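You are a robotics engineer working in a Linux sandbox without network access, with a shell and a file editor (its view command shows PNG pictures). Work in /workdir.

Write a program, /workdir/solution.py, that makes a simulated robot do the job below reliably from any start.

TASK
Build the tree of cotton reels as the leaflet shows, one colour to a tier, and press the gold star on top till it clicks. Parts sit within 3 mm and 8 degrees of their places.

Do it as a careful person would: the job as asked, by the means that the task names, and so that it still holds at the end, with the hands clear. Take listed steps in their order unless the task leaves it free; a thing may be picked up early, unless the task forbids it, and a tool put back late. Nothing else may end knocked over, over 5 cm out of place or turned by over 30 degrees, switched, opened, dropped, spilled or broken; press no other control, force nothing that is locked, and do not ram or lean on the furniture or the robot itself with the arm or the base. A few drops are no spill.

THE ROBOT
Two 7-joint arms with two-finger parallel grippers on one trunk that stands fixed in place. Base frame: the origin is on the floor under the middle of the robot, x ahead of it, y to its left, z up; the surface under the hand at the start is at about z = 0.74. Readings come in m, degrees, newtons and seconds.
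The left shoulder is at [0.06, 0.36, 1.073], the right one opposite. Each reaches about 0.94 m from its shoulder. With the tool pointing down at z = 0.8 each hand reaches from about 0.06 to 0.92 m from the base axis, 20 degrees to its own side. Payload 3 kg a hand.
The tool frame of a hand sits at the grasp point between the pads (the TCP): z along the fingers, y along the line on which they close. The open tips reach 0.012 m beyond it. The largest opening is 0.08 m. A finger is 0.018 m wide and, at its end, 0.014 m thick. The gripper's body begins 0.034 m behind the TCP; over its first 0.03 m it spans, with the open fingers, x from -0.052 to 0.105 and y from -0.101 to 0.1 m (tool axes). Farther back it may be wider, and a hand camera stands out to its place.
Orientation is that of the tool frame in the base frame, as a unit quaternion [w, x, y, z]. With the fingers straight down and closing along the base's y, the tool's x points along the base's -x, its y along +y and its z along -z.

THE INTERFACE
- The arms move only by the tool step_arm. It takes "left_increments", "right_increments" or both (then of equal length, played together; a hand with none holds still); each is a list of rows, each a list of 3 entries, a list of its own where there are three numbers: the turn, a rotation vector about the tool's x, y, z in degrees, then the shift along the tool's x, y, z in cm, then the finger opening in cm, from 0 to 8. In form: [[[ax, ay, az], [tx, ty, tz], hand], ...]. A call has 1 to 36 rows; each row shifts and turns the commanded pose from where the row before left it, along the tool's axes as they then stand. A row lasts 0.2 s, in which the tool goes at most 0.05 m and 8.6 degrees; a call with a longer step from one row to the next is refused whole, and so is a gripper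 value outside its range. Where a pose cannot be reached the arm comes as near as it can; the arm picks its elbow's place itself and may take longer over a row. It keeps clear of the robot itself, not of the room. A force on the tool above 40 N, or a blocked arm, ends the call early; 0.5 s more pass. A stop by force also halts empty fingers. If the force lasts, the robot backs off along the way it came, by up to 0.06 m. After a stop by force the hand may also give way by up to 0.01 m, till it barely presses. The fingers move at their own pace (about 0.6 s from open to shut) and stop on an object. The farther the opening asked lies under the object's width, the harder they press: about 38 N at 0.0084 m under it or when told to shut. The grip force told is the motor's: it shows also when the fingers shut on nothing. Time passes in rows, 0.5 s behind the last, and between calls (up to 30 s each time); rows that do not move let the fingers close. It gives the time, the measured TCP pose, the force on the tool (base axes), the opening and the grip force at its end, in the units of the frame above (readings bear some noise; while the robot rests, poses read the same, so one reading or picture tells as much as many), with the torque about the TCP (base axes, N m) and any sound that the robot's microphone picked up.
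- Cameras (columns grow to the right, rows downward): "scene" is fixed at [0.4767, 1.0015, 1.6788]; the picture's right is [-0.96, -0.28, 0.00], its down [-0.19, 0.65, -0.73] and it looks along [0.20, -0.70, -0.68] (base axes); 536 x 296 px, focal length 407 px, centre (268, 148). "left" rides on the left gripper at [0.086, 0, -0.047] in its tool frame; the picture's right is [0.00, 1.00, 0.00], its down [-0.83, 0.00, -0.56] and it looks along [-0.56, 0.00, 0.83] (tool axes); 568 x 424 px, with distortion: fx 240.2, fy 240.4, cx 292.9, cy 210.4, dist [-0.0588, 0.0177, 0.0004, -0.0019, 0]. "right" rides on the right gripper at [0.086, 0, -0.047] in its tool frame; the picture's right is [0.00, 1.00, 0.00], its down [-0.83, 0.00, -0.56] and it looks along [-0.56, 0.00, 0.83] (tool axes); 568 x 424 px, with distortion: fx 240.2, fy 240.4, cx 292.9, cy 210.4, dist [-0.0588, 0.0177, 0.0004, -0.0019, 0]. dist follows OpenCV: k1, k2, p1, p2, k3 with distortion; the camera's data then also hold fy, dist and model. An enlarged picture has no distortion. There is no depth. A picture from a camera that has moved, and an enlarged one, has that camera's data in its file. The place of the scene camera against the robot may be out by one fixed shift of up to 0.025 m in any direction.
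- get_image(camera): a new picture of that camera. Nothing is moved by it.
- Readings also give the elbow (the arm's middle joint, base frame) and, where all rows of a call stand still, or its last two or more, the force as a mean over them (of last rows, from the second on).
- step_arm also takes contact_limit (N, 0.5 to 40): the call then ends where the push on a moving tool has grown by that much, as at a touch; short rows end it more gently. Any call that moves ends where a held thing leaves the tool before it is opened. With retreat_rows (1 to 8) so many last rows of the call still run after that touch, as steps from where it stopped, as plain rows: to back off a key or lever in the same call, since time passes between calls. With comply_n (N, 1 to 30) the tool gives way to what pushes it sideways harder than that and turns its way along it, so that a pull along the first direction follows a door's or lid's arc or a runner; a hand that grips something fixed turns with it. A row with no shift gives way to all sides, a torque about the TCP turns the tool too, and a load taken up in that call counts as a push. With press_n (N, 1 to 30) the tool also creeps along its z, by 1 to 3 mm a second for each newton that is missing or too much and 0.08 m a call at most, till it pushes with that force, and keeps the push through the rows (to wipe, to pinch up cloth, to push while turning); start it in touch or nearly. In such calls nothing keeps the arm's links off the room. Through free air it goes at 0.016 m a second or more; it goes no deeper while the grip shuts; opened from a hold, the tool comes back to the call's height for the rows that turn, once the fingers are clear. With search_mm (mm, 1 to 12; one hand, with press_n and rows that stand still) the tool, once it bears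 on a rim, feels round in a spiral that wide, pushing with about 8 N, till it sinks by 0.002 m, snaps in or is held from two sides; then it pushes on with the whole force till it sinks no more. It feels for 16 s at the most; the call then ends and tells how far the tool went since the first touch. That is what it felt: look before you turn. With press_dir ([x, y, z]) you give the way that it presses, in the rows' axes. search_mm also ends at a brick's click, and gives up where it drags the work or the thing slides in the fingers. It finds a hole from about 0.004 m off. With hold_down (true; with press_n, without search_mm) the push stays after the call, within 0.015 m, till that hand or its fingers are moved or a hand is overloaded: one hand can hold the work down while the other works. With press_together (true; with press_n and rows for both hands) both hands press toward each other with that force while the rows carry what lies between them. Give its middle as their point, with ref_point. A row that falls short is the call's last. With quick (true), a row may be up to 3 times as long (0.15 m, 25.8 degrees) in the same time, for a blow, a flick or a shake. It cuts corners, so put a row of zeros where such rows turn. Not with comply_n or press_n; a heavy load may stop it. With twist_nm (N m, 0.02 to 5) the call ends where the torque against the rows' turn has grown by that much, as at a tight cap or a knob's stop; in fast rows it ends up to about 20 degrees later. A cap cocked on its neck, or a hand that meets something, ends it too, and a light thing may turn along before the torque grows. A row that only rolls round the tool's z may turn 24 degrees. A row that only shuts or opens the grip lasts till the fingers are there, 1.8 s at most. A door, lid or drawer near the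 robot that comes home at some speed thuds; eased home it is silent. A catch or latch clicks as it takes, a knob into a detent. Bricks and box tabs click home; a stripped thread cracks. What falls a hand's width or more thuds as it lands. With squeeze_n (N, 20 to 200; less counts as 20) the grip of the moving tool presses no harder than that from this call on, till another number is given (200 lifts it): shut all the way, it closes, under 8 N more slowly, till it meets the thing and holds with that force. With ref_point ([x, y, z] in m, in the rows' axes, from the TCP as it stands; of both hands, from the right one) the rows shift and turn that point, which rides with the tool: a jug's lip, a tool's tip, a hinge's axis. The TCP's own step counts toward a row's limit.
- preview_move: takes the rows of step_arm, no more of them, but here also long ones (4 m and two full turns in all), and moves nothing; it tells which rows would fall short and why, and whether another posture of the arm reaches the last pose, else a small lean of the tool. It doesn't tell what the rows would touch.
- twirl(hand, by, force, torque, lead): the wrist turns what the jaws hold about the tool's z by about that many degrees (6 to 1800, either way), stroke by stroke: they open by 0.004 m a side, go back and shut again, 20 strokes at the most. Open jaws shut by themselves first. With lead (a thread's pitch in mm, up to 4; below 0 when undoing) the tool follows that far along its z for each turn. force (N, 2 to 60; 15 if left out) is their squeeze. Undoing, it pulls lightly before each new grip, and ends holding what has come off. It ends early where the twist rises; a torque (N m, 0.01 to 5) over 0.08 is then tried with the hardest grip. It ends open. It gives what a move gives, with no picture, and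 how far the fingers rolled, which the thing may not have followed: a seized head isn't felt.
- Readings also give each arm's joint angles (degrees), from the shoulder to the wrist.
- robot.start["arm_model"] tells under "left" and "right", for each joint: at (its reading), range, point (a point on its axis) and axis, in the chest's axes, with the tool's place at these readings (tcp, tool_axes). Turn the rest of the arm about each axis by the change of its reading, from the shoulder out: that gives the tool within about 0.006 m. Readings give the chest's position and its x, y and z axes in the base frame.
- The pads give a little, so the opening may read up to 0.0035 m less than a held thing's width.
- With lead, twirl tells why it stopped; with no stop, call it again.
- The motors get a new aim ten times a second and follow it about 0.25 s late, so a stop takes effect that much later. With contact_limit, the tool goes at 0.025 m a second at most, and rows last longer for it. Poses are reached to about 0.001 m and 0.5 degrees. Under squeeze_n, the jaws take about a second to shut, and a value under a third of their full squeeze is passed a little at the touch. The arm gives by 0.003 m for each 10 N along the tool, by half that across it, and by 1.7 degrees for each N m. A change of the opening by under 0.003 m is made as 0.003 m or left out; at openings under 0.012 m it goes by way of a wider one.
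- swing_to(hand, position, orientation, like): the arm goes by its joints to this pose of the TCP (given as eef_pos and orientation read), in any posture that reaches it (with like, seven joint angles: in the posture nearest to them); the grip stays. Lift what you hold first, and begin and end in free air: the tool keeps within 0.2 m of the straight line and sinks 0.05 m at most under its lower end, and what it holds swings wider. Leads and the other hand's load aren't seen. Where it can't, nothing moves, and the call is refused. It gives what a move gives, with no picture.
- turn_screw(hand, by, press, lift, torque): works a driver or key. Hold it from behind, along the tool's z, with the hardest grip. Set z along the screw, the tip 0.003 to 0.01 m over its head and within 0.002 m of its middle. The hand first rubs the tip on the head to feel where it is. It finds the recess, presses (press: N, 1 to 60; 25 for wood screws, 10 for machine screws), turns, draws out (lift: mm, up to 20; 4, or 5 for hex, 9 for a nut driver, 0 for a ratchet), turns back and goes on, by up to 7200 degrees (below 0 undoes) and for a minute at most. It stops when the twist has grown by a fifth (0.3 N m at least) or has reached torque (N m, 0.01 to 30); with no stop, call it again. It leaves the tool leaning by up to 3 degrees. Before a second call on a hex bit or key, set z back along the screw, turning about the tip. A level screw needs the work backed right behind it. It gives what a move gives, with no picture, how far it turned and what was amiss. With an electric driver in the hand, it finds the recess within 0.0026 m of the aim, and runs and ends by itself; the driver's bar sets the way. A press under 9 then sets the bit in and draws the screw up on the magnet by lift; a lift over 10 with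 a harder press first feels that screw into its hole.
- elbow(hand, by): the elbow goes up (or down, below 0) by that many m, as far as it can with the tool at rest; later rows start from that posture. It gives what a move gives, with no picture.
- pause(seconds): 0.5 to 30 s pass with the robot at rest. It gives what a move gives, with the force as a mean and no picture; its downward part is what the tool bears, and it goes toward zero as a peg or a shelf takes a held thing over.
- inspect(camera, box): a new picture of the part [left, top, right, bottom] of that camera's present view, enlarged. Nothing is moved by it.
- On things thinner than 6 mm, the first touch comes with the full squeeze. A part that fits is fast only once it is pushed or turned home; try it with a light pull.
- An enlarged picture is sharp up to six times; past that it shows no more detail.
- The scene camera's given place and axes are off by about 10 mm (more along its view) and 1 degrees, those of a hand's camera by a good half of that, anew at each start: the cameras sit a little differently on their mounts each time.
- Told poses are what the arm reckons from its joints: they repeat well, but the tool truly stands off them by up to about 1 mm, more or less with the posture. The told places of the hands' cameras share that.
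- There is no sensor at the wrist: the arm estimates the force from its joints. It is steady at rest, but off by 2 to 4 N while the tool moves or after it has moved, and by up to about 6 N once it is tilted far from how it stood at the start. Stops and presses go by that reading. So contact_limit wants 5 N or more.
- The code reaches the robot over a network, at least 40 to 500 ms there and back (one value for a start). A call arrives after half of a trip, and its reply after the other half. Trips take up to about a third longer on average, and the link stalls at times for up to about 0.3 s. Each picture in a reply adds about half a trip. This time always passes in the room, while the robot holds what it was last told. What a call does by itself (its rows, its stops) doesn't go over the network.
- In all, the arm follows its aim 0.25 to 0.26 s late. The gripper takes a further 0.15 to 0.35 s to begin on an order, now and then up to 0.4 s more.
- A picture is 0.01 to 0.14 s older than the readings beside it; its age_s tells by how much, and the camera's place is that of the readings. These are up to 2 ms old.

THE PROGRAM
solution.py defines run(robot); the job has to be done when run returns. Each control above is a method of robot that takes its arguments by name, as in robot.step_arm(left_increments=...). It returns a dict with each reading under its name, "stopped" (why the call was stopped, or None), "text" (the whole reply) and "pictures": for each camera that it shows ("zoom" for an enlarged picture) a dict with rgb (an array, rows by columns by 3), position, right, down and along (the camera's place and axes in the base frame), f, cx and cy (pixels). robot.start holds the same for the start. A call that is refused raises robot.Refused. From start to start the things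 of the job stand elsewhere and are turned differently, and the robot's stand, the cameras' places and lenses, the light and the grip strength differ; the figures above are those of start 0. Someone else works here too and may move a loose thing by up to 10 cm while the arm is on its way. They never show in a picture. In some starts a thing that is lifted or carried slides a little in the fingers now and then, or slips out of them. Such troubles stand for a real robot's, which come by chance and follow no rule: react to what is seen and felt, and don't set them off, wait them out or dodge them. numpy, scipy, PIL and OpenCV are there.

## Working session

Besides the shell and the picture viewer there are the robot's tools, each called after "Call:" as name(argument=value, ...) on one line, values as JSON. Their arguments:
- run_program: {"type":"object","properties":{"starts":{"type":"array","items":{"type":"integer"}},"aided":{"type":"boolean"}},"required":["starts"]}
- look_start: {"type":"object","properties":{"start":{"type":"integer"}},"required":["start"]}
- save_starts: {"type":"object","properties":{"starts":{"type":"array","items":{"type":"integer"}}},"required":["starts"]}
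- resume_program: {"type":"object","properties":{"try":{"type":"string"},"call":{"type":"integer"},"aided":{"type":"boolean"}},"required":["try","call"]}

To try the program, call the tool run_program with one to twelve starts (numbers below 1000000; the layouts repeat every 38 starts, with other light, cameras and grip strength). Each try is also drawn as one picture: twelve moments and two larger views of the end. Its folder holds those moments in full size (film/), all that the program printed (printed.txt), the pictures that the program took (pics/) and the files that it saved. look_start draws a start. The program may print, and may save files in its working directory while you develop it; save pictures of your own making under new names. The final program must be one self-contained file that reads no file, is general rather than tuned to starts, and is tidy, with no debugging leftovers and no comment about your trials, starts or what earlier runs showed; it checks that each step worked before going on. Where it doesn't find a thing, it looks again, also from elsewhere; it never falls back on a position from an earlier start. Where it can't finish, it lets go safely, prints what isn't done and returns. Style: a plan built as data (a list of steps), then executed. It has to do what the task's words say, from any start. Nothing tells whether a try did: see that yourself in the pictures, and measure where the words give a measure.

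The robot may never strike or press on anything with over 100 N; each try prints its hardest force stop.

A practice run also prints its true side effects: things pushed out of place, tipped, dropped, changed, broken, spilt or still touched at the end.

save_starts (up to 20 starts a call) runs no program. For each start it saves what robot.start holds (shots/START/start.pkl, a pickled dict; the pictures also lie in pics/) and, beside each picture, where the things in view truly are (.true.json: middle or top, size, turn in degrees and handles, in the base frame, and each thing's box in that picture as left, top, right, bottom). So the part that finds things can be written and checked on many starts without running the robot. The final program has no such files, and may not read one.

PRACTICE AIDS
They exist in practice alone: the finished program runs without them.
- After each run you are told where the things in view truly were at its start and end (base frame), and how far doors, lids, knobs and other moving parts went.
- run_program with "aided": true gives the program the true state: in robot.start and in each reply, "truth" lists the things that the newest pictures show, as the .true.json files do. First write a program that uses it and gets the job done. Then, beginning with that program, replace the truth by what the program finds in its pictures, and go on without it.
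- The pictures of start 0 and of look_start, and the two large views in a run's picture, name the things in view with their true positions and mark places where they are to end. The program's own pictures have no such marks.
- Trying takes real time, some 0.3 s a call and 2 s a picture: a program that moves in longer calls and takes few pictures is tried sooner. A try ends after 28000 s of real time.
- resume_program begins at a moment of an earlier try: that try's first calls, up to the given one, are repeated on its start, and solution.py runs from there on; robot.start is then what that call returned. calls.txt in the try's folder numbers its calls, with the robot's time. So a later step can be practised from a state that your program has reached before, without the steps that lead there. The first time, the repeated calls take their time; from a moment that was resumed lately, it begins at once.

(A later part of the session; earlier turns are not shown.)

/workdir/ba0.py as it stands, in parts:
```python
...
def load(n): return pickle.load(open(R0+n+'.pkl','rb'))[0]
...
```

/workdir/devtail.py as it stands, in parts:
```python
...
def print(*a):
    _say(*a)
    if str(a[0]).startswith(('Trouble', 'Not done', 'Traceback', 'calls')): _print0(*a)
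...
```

```bash
cd /workdir && cat src/80_job.py
```

```text
# ---------------------------------------------------------------------------------------------
# The job
# ---------------------------------------------------------------------------------------------

ATTEMPTS = 10
TOUCH, BUMP = 7.0, 10.0
FIRM_IN_FINGERS, FIRM = 18.0, 36.0
WRIST_PLAY = 0.7


class Builder:
    def __init__(self, robot):
        self.scene = Scene(robot)
        self.clicked = False

    def carry_out(self, step):
        """Does a step of the plan, and after a mishap does it again. Tells whether it got done."""
        for attempt in range(ATTEMPTS):
            try:
                if attempt:
                    self.recover()
                step.action(self, *step.details)
                return True
            except Trouble as trouble:
                print(f"Trouble: {trouble}")
        return False

    def recover(self):
        scene, where = self.scene, self.scene.active.pose.p
        self.free_hand()
        if scene.stood:
            scene.locate_tree()
            if scene.missing():
                scene.search(where)

    # The steps of the plan

    def get_bearings(self):
        self.scene.find_base()
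        for hand in self.scene.hands:
            self.scene.calibrate(hand)

    def find_parts(self):
        for look in self.scene.sweep():
            self.scene.take_stock(look)
        if self.scene.missing():
            self.scene.search(self.scene.tree[0].pose.p)

    def fit_part(self, shape, disc_shape, socket):
        """Takes a loose part of that shape and seats it, by way of free spots if it has to."""
        disc = self.scene.seated(disc_shape)
        for _ in range(8):
            goal = self.socket_goal(disc, socket)
            if any(Part(shape, goal.pose).meets(part) for part in self.scene.tree if part.shape is shape):
                return
            carry = self.choose_carry(shape, goal)
            self.pick(carry)
            if carry.goal is goal:
                self.seat(carry.hand, disc, socket)
            elif carry.goal.dragged:
                self.drag(carry)
            else:
                self.set_down(carry.hand, carry.goal)
        raise Trouble(f"the {shape.name} gets no nearer to its place")

    def check_reels(self, reel, disc_shape):
        """Looks whether each peg of the disc still has its reel, and fills any that is empty."""
        scene = self.scene
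        look = scene.locate_tree()
        for part in [part for part in scene.tree if part.shape is reel]:
            if has_gone(look.view, part, scene.others(part) + look.hiding):
                scene.tree.remove(part)
        for peg in range(len(disc_shape.pegs)):
            self.fit_part(reel, disc_shape, peg)

    def cap(self, cover, disc_shape):
        """Puts a tier or the star on the post of a disc. Work on a tier may turn it, so it is lined up first."""
        if disc_shape is not BASE:
            self.true_up(disc_shape)
        self.fit_part(cover, disc_shape, POST)

    def true_up(self, shape):
        """Turns a tier by the tip of its post until it lines up with the base."""
        scene, tier = self.scene, self.scene.seated(shape)
        for allowed in np.linspace(0.0011, 0.0023, 5):
            scene.locate_tree()
            error = wrap(scene.tree[0].pose.yaw - tier.pose.yaw, shape.period)
            pegs_off = np.radians(abs(error)) * np.hypot(*shape.pegs[0][:2])
            tip = tier.pose.apply((shape.height + 0.004) * UP)
            if pegs_off < allowed or any(np.linalg.norm(part.middle - tip) < 0.03 for part in scene.loose):
                return
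            hand = min(scene.hands, key=lambda hand: apart(hand.shoulder, tip))
            self.close_in(hand, Stance(tip, hand.heading(tip), 0.0), 2 * POST_RADIUS + RELEASE_GAP)
            hand.set_opening(0.0)
            hand.move(replace(hand.aim, yaw=hand.aim.yaw + error + np.copysign(WRIST_PLAY, error)))
            scene.move_disc(tier, tier.pose @ upright(0, 0, 0, error))
            self.let_go(hand)
        raise Trouble(f"the {shape.name} does not line up with the base")

    def press_star(self):
        """Unless it has clicked already, pushes the star home with the fingertips on its two level arms."""
        scene, star = self.scene, self.scene.seated(STAR)
        if not self.clicked:
            arms = star.pose.apply((STAR.grip_heights[0] + 0.012) * UP)
            hand = min(scene.hands, key=lambda hand: apart(hand.shoulder, arms))
            hand.opening = 0.024
            over = scene.above(hand, Stance(arms, wrap(star.pose.yaw, 180), 0.0))
            scene.travel(hand, over)
            hand.trim(over, 0.0005)
            hand.heard = ""
            hand.lower(hand.pose.p[2] - arms[2] + 0.02, FIRM, shift=0.002)
            self.listen(hand)
            hand.move(over)
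        if not self.clicked:
            raise Trouble("the star has not clicked")

    def stand_clear(self):
        self.scene.park()

    # Choosing

    def socket_goal(self, disc, socket):
        """Where a part ends that goes on that peg of the disc, or on its post."""
        at = (disc.shape.deck + POST_HEIGHT) * UP if socket == POST else disc.shape.pegs[socket]
        return Goal(upright(*disc.pose.apply(at), self.scene.tree[0].pose.yaw))

    def choose_carry(self, shape, goal):
        """The next carry toward getting a part of that shape to the goal, after a fresh look."""
        scene = self.scene

        def effort(part):
            crowding = sum(max(0.0, 0.045 + other.shape.radius - apart(part.middle, other.middle))
                           for other in scene.others(part))
            return not part.fallen, apart(part.middle, goal.pose.p) + 5 * crowding

        if not scene.about(shape):
            raise Trouble(f"no {shape.name} is to be seen")
        expected = min(scene.about(shape), key=effort).middle
        scene.look_round(expected)
        part = min(scene.about(shape), key=lambda part: apart(part.middle, expected), default=None)
        if part is None or apart(part.middle, expected) > 0.14:
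            raise Trouble(f"the {shape.name} has gone from its place")
        planner = Planner(scene, part)
        carry = planner.toward(goal)
        if carry is NO_CARRY and planner.is_beyond_reach():
            raise Trouble(f"the {shape.name} is out of reach")
        return self.make_room(part) if carry is NO_CARRY else carry

    def make_room(self, blocked):
        """A carry that takes a neighbour away from a part that neither hand can get at."""
        scene = self.scene
        top = max(number for number, part in enumerate(scene.tree) if part.shape.pegs)
        movable = [part for part in scene.loose + scene.tree[top + 1:] if part is not blocked]
        for part in sorted(movable, key=lambda part: apart(part.middle, blocked.middle) - part.shape.radius)[:4]:
            planner = Planner(scene, part)
            carry = cheapest(planner.carry(spot) for spot in planner.spots(part.middle, 30)
                             if apart(spot.pose.p, blocked.middle) > part.shape.radius + 0.12)
            if carry is not NO_CARRY and apart(part.middle, blocked.middle) < part.shape.radius + 0.1:
                if part in scene.tree:
                    scene.tree.remove(part)
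                    scene.loose.append(part)
                return carry
        raise Trouble(f"neither hand can get at the {blocked.shape.name}")

    # Handling

    def close_in(self, hand, stance, opening):
        """Brings the open fingers down to the stance."""
        hand.opening = opening
        over = self.scene.above(hand, stance)
        self.scene.travel(hand, over)
        hand.trim(over, 0.0007)
        if hand.lower(over.p[2] - stance.p[2], BUMP) and hand.pose.p[2] > stance.p[2] + 0.003:
            hand.failed.append(stance)
            raise Trouble("something is in the way of the fingers")

    def pick(self, carry):
        scene, hand, part, grasp = self.scene, carry.hand, carry.part, carry.grasp
        hand.opening = grasp.opening
        scene.travel(hand, scene.above(hand, grasp.stance))
        seen = scene.look_at(hand, part)
        if seen.score < GOOD_FIT:
            scene.loose.remove(part)
            hand.failed.append(grasp.stance)
            raise Trouble(f"the {part.shape.name} is no longer where it was")
        tool, part.pose = seen.pose @ part.pose.inverse() @ grasp.stance.pose, seen.pose
        yaw = grasp.stance.yaw + wrap(bearing(tool.R[:, 1]) - 90 - grasp.stance.yaw)
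        self.close_in(hand, Stance(tool.p, yaw, grasp.stance.tilt), grasp.opening)
        hand.set_opening(0.0)
        if not (hand.width > 0.006 if carry.goal.dragged else abs(hand.width - grasp.width + 0.001) < 0.003):
            hand.failed.append(grasp.stance)
            raise Trouble(f"the fingers have not closed on the {part.shape.name}")
        seen = scene.look_at(hand, part)
        scene.loose.remove(part)
        hand.held = Part(part.shape, seen.pose if seen.score > 0.3 else part.pose).held_at(hand.pose)
        hand.grip = hand.width

    def drag(self, carry):
        """Draws the held part over the table to its goal and leaves it there."""
        hand, part = carry.hand, carry.part
        hand.move(hand.aim.shifted((carry.goal.pose.p - part.pose.p) * [1, 1, 0]), shift=0.004)
        self.let_go(hand, replace(part, pose=carry.goal.pose))

    def placing(self, hand, goal, keep_yaw=False):
        """The best stance in which the hand can put what it holds on the goal."""
        options = placings(hand, hand.held, hand.width, goal, self.scene.ground())
        stance = best_placing(options, hand.aim.yaw, keep_yaw or goal.fixes_turn(hand.held.shape))[1]
        if stance is None:
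            raise Trouble(f"the {hand.held.shape.name} cannot be put there as it sits in the fingers")
        return stance

    def take_aim(self, hand, disc, socket):
        """Looks at the held part and at the disc from close by. Gives the stance that seats the part."""
        scene = self.scene
        for _ in range(4):
            scene.travel(hand, scene.sight(hand, self.placing(hand, self.socket_goal(disc, socket)), disc))
            scene.check_grip(hand)
            if not scene.follow_disc(hand.look(disc.corners), hand.in_the_way(), disc):
                scene.locate_tree()
                continue
            place = self.placing(hand, self.socket_goal(disc, socket), keep_yaw=True)
            if abs(place.yaw - hand.aim.yaw) < 10 and abs(place.tilt - hand.aim.tilt) < 3:
                return place
        raise Trouble("the part cannot be lined up with its place")

    def seat(self, hand, disc, socket):
        """Puts the held part on its peg or post, lets go, and looks whether it has stayed there."""
        scene, shape = self.scene, hand.held.shape
        if not any(self.slip_over(hand, disc, socket, feel=attempt > 0) for attempt in range(4)):
            raise Trouble(f"the {shape.name} does not go down over its place")
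        if disc.shape is BASE and socket == POST:
            self.draw_base_back(hand)
        goal, now = self.socket_goal(disc, socket).pose, hand.pose @ hand.held.pose
        part = Part(shape, upright(*goal.p[:2], max(goal.p[2], now.p[2]), now.yaw))
        self.let_go(hand, part)
        seen = scene.look_at(hand, part)
        scene.loose.remove(part)
        if seen.score < GOOD_FIT or apart(seen.pose.p, goal.p) > 0.008 or abs(seen.pose.p[2] - part.pose.p[2]) > 0.004:
            raise Trouble(f"the {shape.name} has not stayed in its place")
        scene.tree.append(Part(shape, upright(*goal.p, seen.pose.yaw)))

    def slip_over(self, hand, disc, socket, feel):
        """Lowers the held part over its peg or post. Tells whether it went down; if not, it is lifted again.

        A reel is left a hair above the deck, as a push on it would shift the light base.
        """
        entry, beyond = (SPIGOT_HEIGHT, 0.006) if socket == POST else (PEG_HEIGHT, -0.001)
        place = self.take_aim(hand, disc, socket)
        over = self.scene.above(hand, place)

        def short():
            return hand.pose.p[2] - place.p[2]

        self.scene.travel(hand, over)
        hand.heard = ""
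        if not hand.lower(over.p[2] - place.p[2] - entry - 0.004, BUMP):
            hand.trim(place, 0.00035)
            hand.lower(short() + beyond, TOUCH, shift=0.003)
            if feel and abs(short() - entry) < 0.003:
                hand.feel_for_hole()
            if hand.held.shape is STAR and short() < entry - 0.003:
                if not self.listen(hand):
                    hand.lower(short() + 0.008, FIRM_IN_FINGERS, shift=0.002)
                    self.listen(hand)
                return True
            if 0.003 < short() < entry - 0.002:
                hand.lower(short() + beyond, TOUCH, shift=0.003)
            if short() < 0.003:
                return True
        hand.move(hand.aim.at_least(over.p[2]))
        return False

    def draw_base_back(self, hand):
        """The light base creeps a little as reels go on. The tier held on its post draws it back."""
        base = self.scene.tree[0]
        back = self.scene.home - base.pose.p
        if 0.001 < np.linalg.norm(back) < 0.008:
            hand.ease()
            hand.move(hand.aim.shifted(back), shift=0.002)
            self.scene.move_disc(base, base.pose.shifted(back))

    def listen(self, hand):
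        self.clicked |= "snap" in hand.heard or "click" in hand.heard
        return self.clicked

    def set_down(self, hand, goal):
        """Puts the held part on a free spot of the table."""
        scene = self.scene
        scene.travel(hand, scene.above(hand, self.placing(hand, goal)))
        scene.check_grip(hand)
        place = self.placing(hand, goal)
        scene.travel(hand, scene.above(hand, place))
        if not hand.lower(hand.aim.p[2] - place.p[2] - 0.006, BUMP):
            hand.lower(0.014, TOUCH, shift=0.003)
        if hand.pose.p[2] > place.p[2] + 0.005:
            scene.bare &= ~between(goal.pose.p + circle(hand.held.shape.radius))
            raise Trouble("the spot is not free")
        self.let_go(hand, Part(hand.held.shape, goal.pose, fallen=goal.pose.lean > 45))

    def let_go(self, hand, left=None):
        """Opens the fingers and lifts them clear. Left is the part as it then stands."""
        hand.ease()
        hand.held = None
        if left:
            self.scene.loose.append(left)
        hand.set_opening(hand.width + RELEASE_GAP)
        hand.move(hand.drawn_in(self.scene.above(hand, hand.aim)))

    def free_hand(self):
        """Leaves the working hand empty and clear of everything. What it holds goes on the table."""
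        hand = self.scene.active
        if hand.held:
            with suppress(Trouble):
                return self.put_aside(hand)
        if hand.held:
            self.lower_by_touch(hand)
        self.let_go(hand)

    def put_aside(self, hand):
        """Stands the held part on a free spot nearby. A reel that cannot be stood up is laid down."""
        scene, shape, ground = self.scene, hand.held.shape, self.scene.ground()
        spots = list(islice(scene.free_spots(shape, hand.pose.p, ground), 30))
        goals = [Goal(spot, shape.sway) for spot in spots]
        if not shape.period:
            goals += [Goal(lying(shape, way).shifted(spot.p)) for spot in spots for way in range(0, 180, 45)]
        for goal in goals:
            if placings(hand, hand.held, hand.width, goal, ground):
                hand.move(hand.drawn_in(scene.above(hand, hand.aim)))
                return self.set_down(hand, goal)
        raise Trouble(f"there is no spot for the {shape.name}")

    def lower_by_touch(self, hand):
        """Lowers the held part over a free spot until it touches, however it sits in the fingers."""
        scene, part, ground = self.scene, hand.in_the_way()[1], self.scene.ground()
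        lowest = np.array([*part.middle[:2], hand.outline(hand.aim)[:, 2].min()])
        spots = [*islice(scene.free_spots(part.shape, lowest, ground), 30), upright(*lowest[:2], scene.table)]
        place = min((hand.aim.shifted(spot.p - lowest) for spot in spots),
                    key=lambda stance: round(stance_cost(hand, stance, hand.width + RELEASE_GAP, ground), 0))
        scene.travel(hand, hand.drawn_in(scene.above(hand, place)))
        hand.lower(hand.aim.p[2] - place.p[2], TOUCH, shift=0.003)


Step = namedtuple("Step", "text action details")


def make_plan():
    plan = [Step("find the base", Builder.get_bearings, ()), Step("find the parts", Builder.find_parts, ())]
    for disc, reel, cover in LEAFLET:
        far_first = sorted(range(len(disc.pegs)), key=lambda peg: -disc.pegs[peg][0])
        for number, peg in enumerate(far_first, 1):
            plan.append(Step(f"put {reel.name} {number} on the {disc.name}", Builder.fit_part, (reel, disc, peg)))
        plan.append(Step(f"see that the {disc.name} has all its reels", Builder.check_reels, (reel, disc)))
        plan.append(Step(f"put the {cover.name} on the post of the {disc.name}", Builder.cap, (cover, disc)))
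        if cover is not STAR:
            plan.append(Step(f"line the {cover.name} up with the base", Builder.true_up, (cover,)))
    return plan + [Step("press the star till it clicks", Builder.press_star, ()),
                   Step("take the hands clear", Builder.stand_clear, ())]


def run(robot):
    builder, plan = Builder(robot), make_plan()
    for number, step in enumerate(plan):
        if not builder.carry_out(step):
            print("Not done: " + "; ".join(later.text for later in plan[number:]))
            for wind_up in (builder.free_hand, builder.stand_clear):
                with suppress(Trouble):
                    wind_up()
            return
        print(f"Done: {step.text}")
```

```bash
cd /workdir && python - <<'E'
import json,numpy as np
for n in ('068','071','078'):
    j=json.load(open(f'runs/024_start84/pics/{n}_zoom.json'))
    a=np.array(j['along']); d=np.array(j['down']); r=np.array(j['right'])
    print(n,np.round(j['position'],3),np.round(a,2),np.round(r,2), 'tcp z if upright', round(j['position'][2]-0.047,3))
E
sed -n 1,175p src/20_parts.py
```

```text
068 [0.635 0.27  0.972] [ 0.24 -0.04 -0.97] [0.15 0.99 0.  ] tcp z if upright 0.925
071 [0.61  0.283 0.876] [ 0.54 -0.15 -0.83] [ 0.26  0.97 -0.  ] tcp z if upright 0.829
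078 [0.612 0.285 0.821] [ 0.54 -0.16 -0.83] [ 0.29  0.96 -0.  ] tcp z if upright 0.774
# ---------------------------------------------------------------------------------------------
# The parts of the kit. A part's frame lies in the middle of its underside, with z up its axis.
# ---------------------------------------------------------------------------------------------

COLOURS = ("white", "wood", "green", "red", "gold")
WHITE, WOOD, GREEN, RED, GOLD, UNKNOWN = range(6)


def circle(radius, z=0.0, count=24):
    return np.array([radius * level(360 * i / count) + z * UP for i in range(count)])


class Cylinder:
    def __init__(self, colour, radius, bottom, top, at=(0.0, 0.0)):
        self.colour, self.radius, self.bottom, self.top = colour, radius, bottom, top
        self.at = np.array([at[0], at[1], 0.0])
        self.corners = self.at + np.vstack([circle(1.01 * radius, z) for z in (bottom, top)])

    def span(self, origin, rays):
        """How far along each ray it enters and leaves the solid."""
        near, far = round_span((origin - self.at)[:2], rays[..., :2], self.radius)
        low, high = (self.bottom - origin[2]) / rays[..., 2], (self.top - origin[2]) / rays[..., 2]
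        return np.maximum(near, np.minimum(low, high)), np.minimum(far, np.maximum(low, high))


class Ball:
    def __init__(self, colour, radius, at):
        self.colour, self.radius, self.at = colour, radius, at
        self.corners = at + np.vstack([circle(1.1 * radius, z, 8) for z in (-radius, radius)])

    def span(self, origin, rays):
        return round_span(origin - self.at, rays, self.radius)


class Prism:
    """A convex outline of (y, z) points, drawn out along x."""

    def __init__(self, colour, outline, half_depth):
        self.colour = colour
        flat = np.insert(np.array(outline, float), 0, 0.0, axis=1)
        normals = np.cross(np.roll(flat, -1, axis=0) - flat, [1, 0, 0])
        normals *= np.sign(np.sum(normals * (flat - flat.mean(axis=0)), axis=1))[:, None]
        self.normals = np.vstack([normals, [[1, 0, 0], [-1, 0, 0]]])
        self.limits = np.r_[np.sum(normals * flat, axis=1), half_depth, half_depth]
        self.corners = np.vstack([flat + [side * half_depth, 0, 0] for side in (-1, 1)])

    def span(self, origin, rays):
        rate = rays @ self.normals.T
        far = (self.limits - self.normals @ origin) / rate
        return np.where(rate < 0, far, -np.inf).max(axis=-1), np.where(rate > 0, far, np.inf).min(axis=-1)


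def round_span(origin, rays, radius):
    a, b = np.sum(rays * rays, axis=-1), rays @ origin
    root = np.sqrt(b * b - a * (origin @ origin - radius * radius))
    return (-b - root) / a, (-b + root) / a


@dataclass(frozen=True, eq=False)
class Shape:
    name: str
    solids: tuple
    radius: float = 0.0
    height: float = 0.0
    grip_width: float = 0.0
    grip_heights: tuple = ()   # where the pads may take it, the best first
    period: float = 0.0        # the turn after which it looks the same; 0 for a reel
    deck: float = 0.0          # the height of the face on which reels stand
    pegs: tuple = ()
    beads: tuple = ()
    leans: tuple = ()          # at which it may come to rest after a fall
    sway: float = 0.0          # the lean from which it rights itself when let go

    @cached_property
    def corners(self):
        return np.vstack([solid.corners for solid in self.solids])

    @cached_property
    def underside(self):
        return np.vstack([circle(radius) for radius in np.arange(0.0, self.radius - 0.005, 0.02)])


REEL_RADIUS, REEL_HEIGHT = 0.016, 0.044
PEG_RADIUS, PEG_HEIGHT = 0.0032, 0.018
POST_RADIUS, POST_HEIGHT = 0.010, 0.045
SPIGOT_RADIUS, SPIGOT_HEIGHT = 0.005, 0.012
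BEAD_RADIUS, BEAD_HEIGHT = 0.0045, 0.0035
THREAD_RADIUS, LABEL_INNER, LABEL_OUTER = 0.01525, 0.0056, 0.0125
FOOT_RADIUS, FOOT_HEIGHT, STAR_THICKNESS = 0.0256, 0.005, 0.011


def reel_shape(colour):
    film = 0.00002
    return Shape(f"{COLOURS[colour]} reel", (
        Cylinder(WOOD, THREAD_RADIUS - film, 0.0, REEL_HEIGHT),
        Cylinder(WOOD, REEL_RADIUS, 0.0, 0.0022),
        Cylinder(WOOD, REEL_RADIUS, 0.0406, 0.0433),
        Cylinder(colour, THREAD_RADIUS, 0.0045, 0.0395),
        Cylinder(colour, LABEL_OUTER, -film, REEL_HEIGHT + film),
        Cylinder(WOOD, LABEL_INNER, -2 * film, REEL_HEIGHT + 2 * film),
    ), REEL_RADIUS, REEL_HEIGHT, 2 * REEL_RADIUS, (0.033, 0.038), leans=(30, 60, 90), sway=22.0)


def disc_shape(name, radius, deck, chamfer, count, peg_ring, bead_ring):
    """A round board with a post, and a ring of pegs with beads between. One peg lies along -x."""
    period = 360 / count
    pegs = tuple(peg_ring * level(180 + period * i) + deck * UP for i in range(count))
    beads = tuple(bead_ring * level(period * i) + (deck + BEAD_HEIGHT) * UP for i in range(count))
    shoulder = deck + POST_HEIGHT
    solids = (Cylinder(WOOD, radius, 0.0, deck - chamfer),
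              Cylinder(WOOD, radius - chamfer, 0.0, deck),
              Cylinder(WOOD, POST_RADIUS, deck, shoulder),
              Cylinder(WOOD, SPIGOT_RADIUS, shoulder, shoulder + SPIGOT_HEIGHT),
              *(Cylinder(WOOD, PEG_RADIUS, deck, deck + PEG_HEIGHT, peg) for peg in pegs),
              *(Ball(RED, BEAD_RADIUS, bead) for bead in beads))
    return Shape(name, solids, radius, shoulder + SPIGOT_HEIGHT, 2 * POST_RADIUS,
                 (shoulder - 0.010, shoulder - 0.005), period, deck, pegs, beads, leans=(20,), sway=20.0)


def star_shape(outer=0.0302, inner=0.0144, middle=0.0339):
    """A five-pointed plate that faces along x, on a neck and a round foot."""

    def point(radius, angle):
        return radius * np.sin(np.radians(angle)), middle + radius * np.cos(np.radians(angle))

    arms = [Prism(GOLD, [point(0, 0), point(inner, a - 36), point(outer, a), point(inner, a + 36)], STAR_THICKNESS / 2)
            for a in range(0, 360, 72)]
    solids = (Cylinder(GOLD, FOOT_RADIUS, 0.0, FOOT_HEIGHT), Cylinder(GOLD, 0.009, FOOT_HEIGHT, 0.018), *arms)
    half_width, side_height = point(outer, 72)
    return Shape("star", solids, half_width, middle + outer, 2 * half_width, (side_height + 0.002,), 180.0,
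                 leans=(45, 100), sway=38.0)


REELS = {colour: reel_shape(colour) for colour in (GREEN, RED, WHITE)}
BASE = disc_shape("base", 0.098, 0.022, 0.003, 7, 0.076, 0.083)
LARGE_TIER = disc_shape("large tier", 0.075, 0.008, 0.001, 5, 0.056, 0.063)
SMALL_TIER = disc_shape("small tier", 0.055, 0.008, 0.001, 3, 0.036, 0.043)
STAR = star_shape()

# What the leaflet shows, from the bottom up: each disc, its reels, and what goes on its post.
LEAFLET = ((BASE, REELS[GREEN], LARGE_TIER), (LARGE_TIER, REELS[RED], SMALL_TIER), (SMALL_TIER, REELS[WHITE], STAR))
KIT = {shape: count for disc, reel, cover in LEAFLET for shape, count in ((reel, len(disc.pegs)), (cover, 1))}
POST = -1


@dataclass(eq=False)
class Part:
    shape: Shape
    pose: Pose
    fallen: bool = False   # it need not be upright, nor on the table

    @property
    def corners(self):
        return self.pose.apply(self.shape.corners)

    @property
    def middle(self):
        return self.pose.apply(self.shape.height / 2 * UP)

    def meets(self, other):
        """Whether the two are too close to be different parts."""
        if not (self.fallen or other.fallen) and abs(self.pose.p[2] - other.pose.p[2]) < 0.005:
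            return apart(self.pose.p, other.pose.p) < self.shape.radius + other.shape.radius - 0.008
        return np.linalg.norm(self.middle - other.middle) < 0.024

    def held_at(self, tool):
        """The part in the frame of a tool at that pose. A reel's ends are alike: its top is the one nearer the palm."""
        grip = tool.inverse() @ self.pose
        if not self.shape.period and grip.R[2, 2] > 0:
            grip = grip @ Pose(self.shape.height * UP, turn("x", 180))
        return Part(self.shape, grip)
```

View /workdir/v/ends024.png

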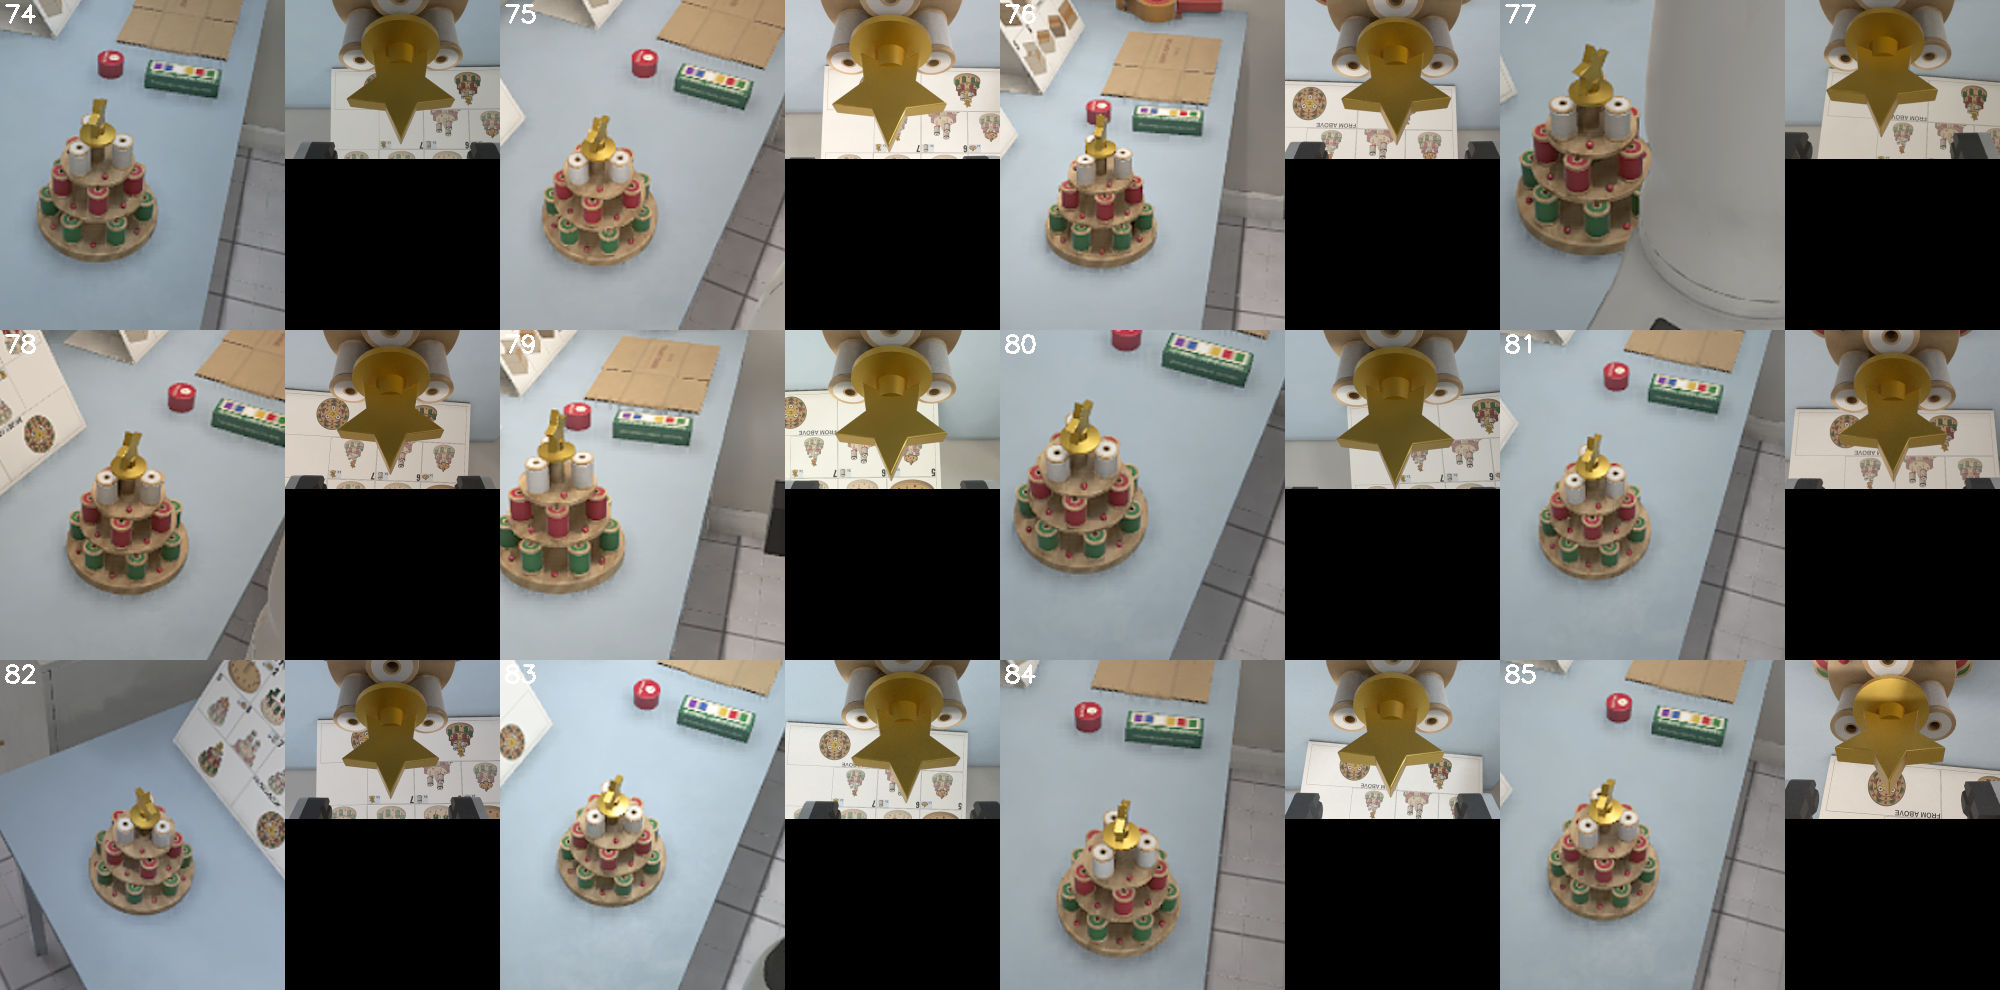

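```bash
cd /workdir && cat runs/02[34]_start*/printed.txt | grep -E "Trouble|Not done" | sort | uniq -c; echo "tries with slips: $(grep -l slipped runs/02[34]_start*/printed.txt | wc -l)"; for d in runs/02[34]_start*; do cmp -s $d/solution.py solution.py || echo "differs: $d"; done; echo checked
```

```text
      2 Trouble: the fingers have not closed on the green reel
      5 Trouble: the green reel has slipped out of the fingers
      1 Trouble: the large tier has slipped out of the fingers
      6 Trouble: the red reel has slipped out of the fingers
      2 Trouble: the red reel is no longer where it was
      1 Trouble: the small tier has slipped out of the fingers
      1 Trouble: the small tier is no longer where it was
      1 Trouble: the white reel has slipped out of the fingers
tries with slips: 9
checked
```

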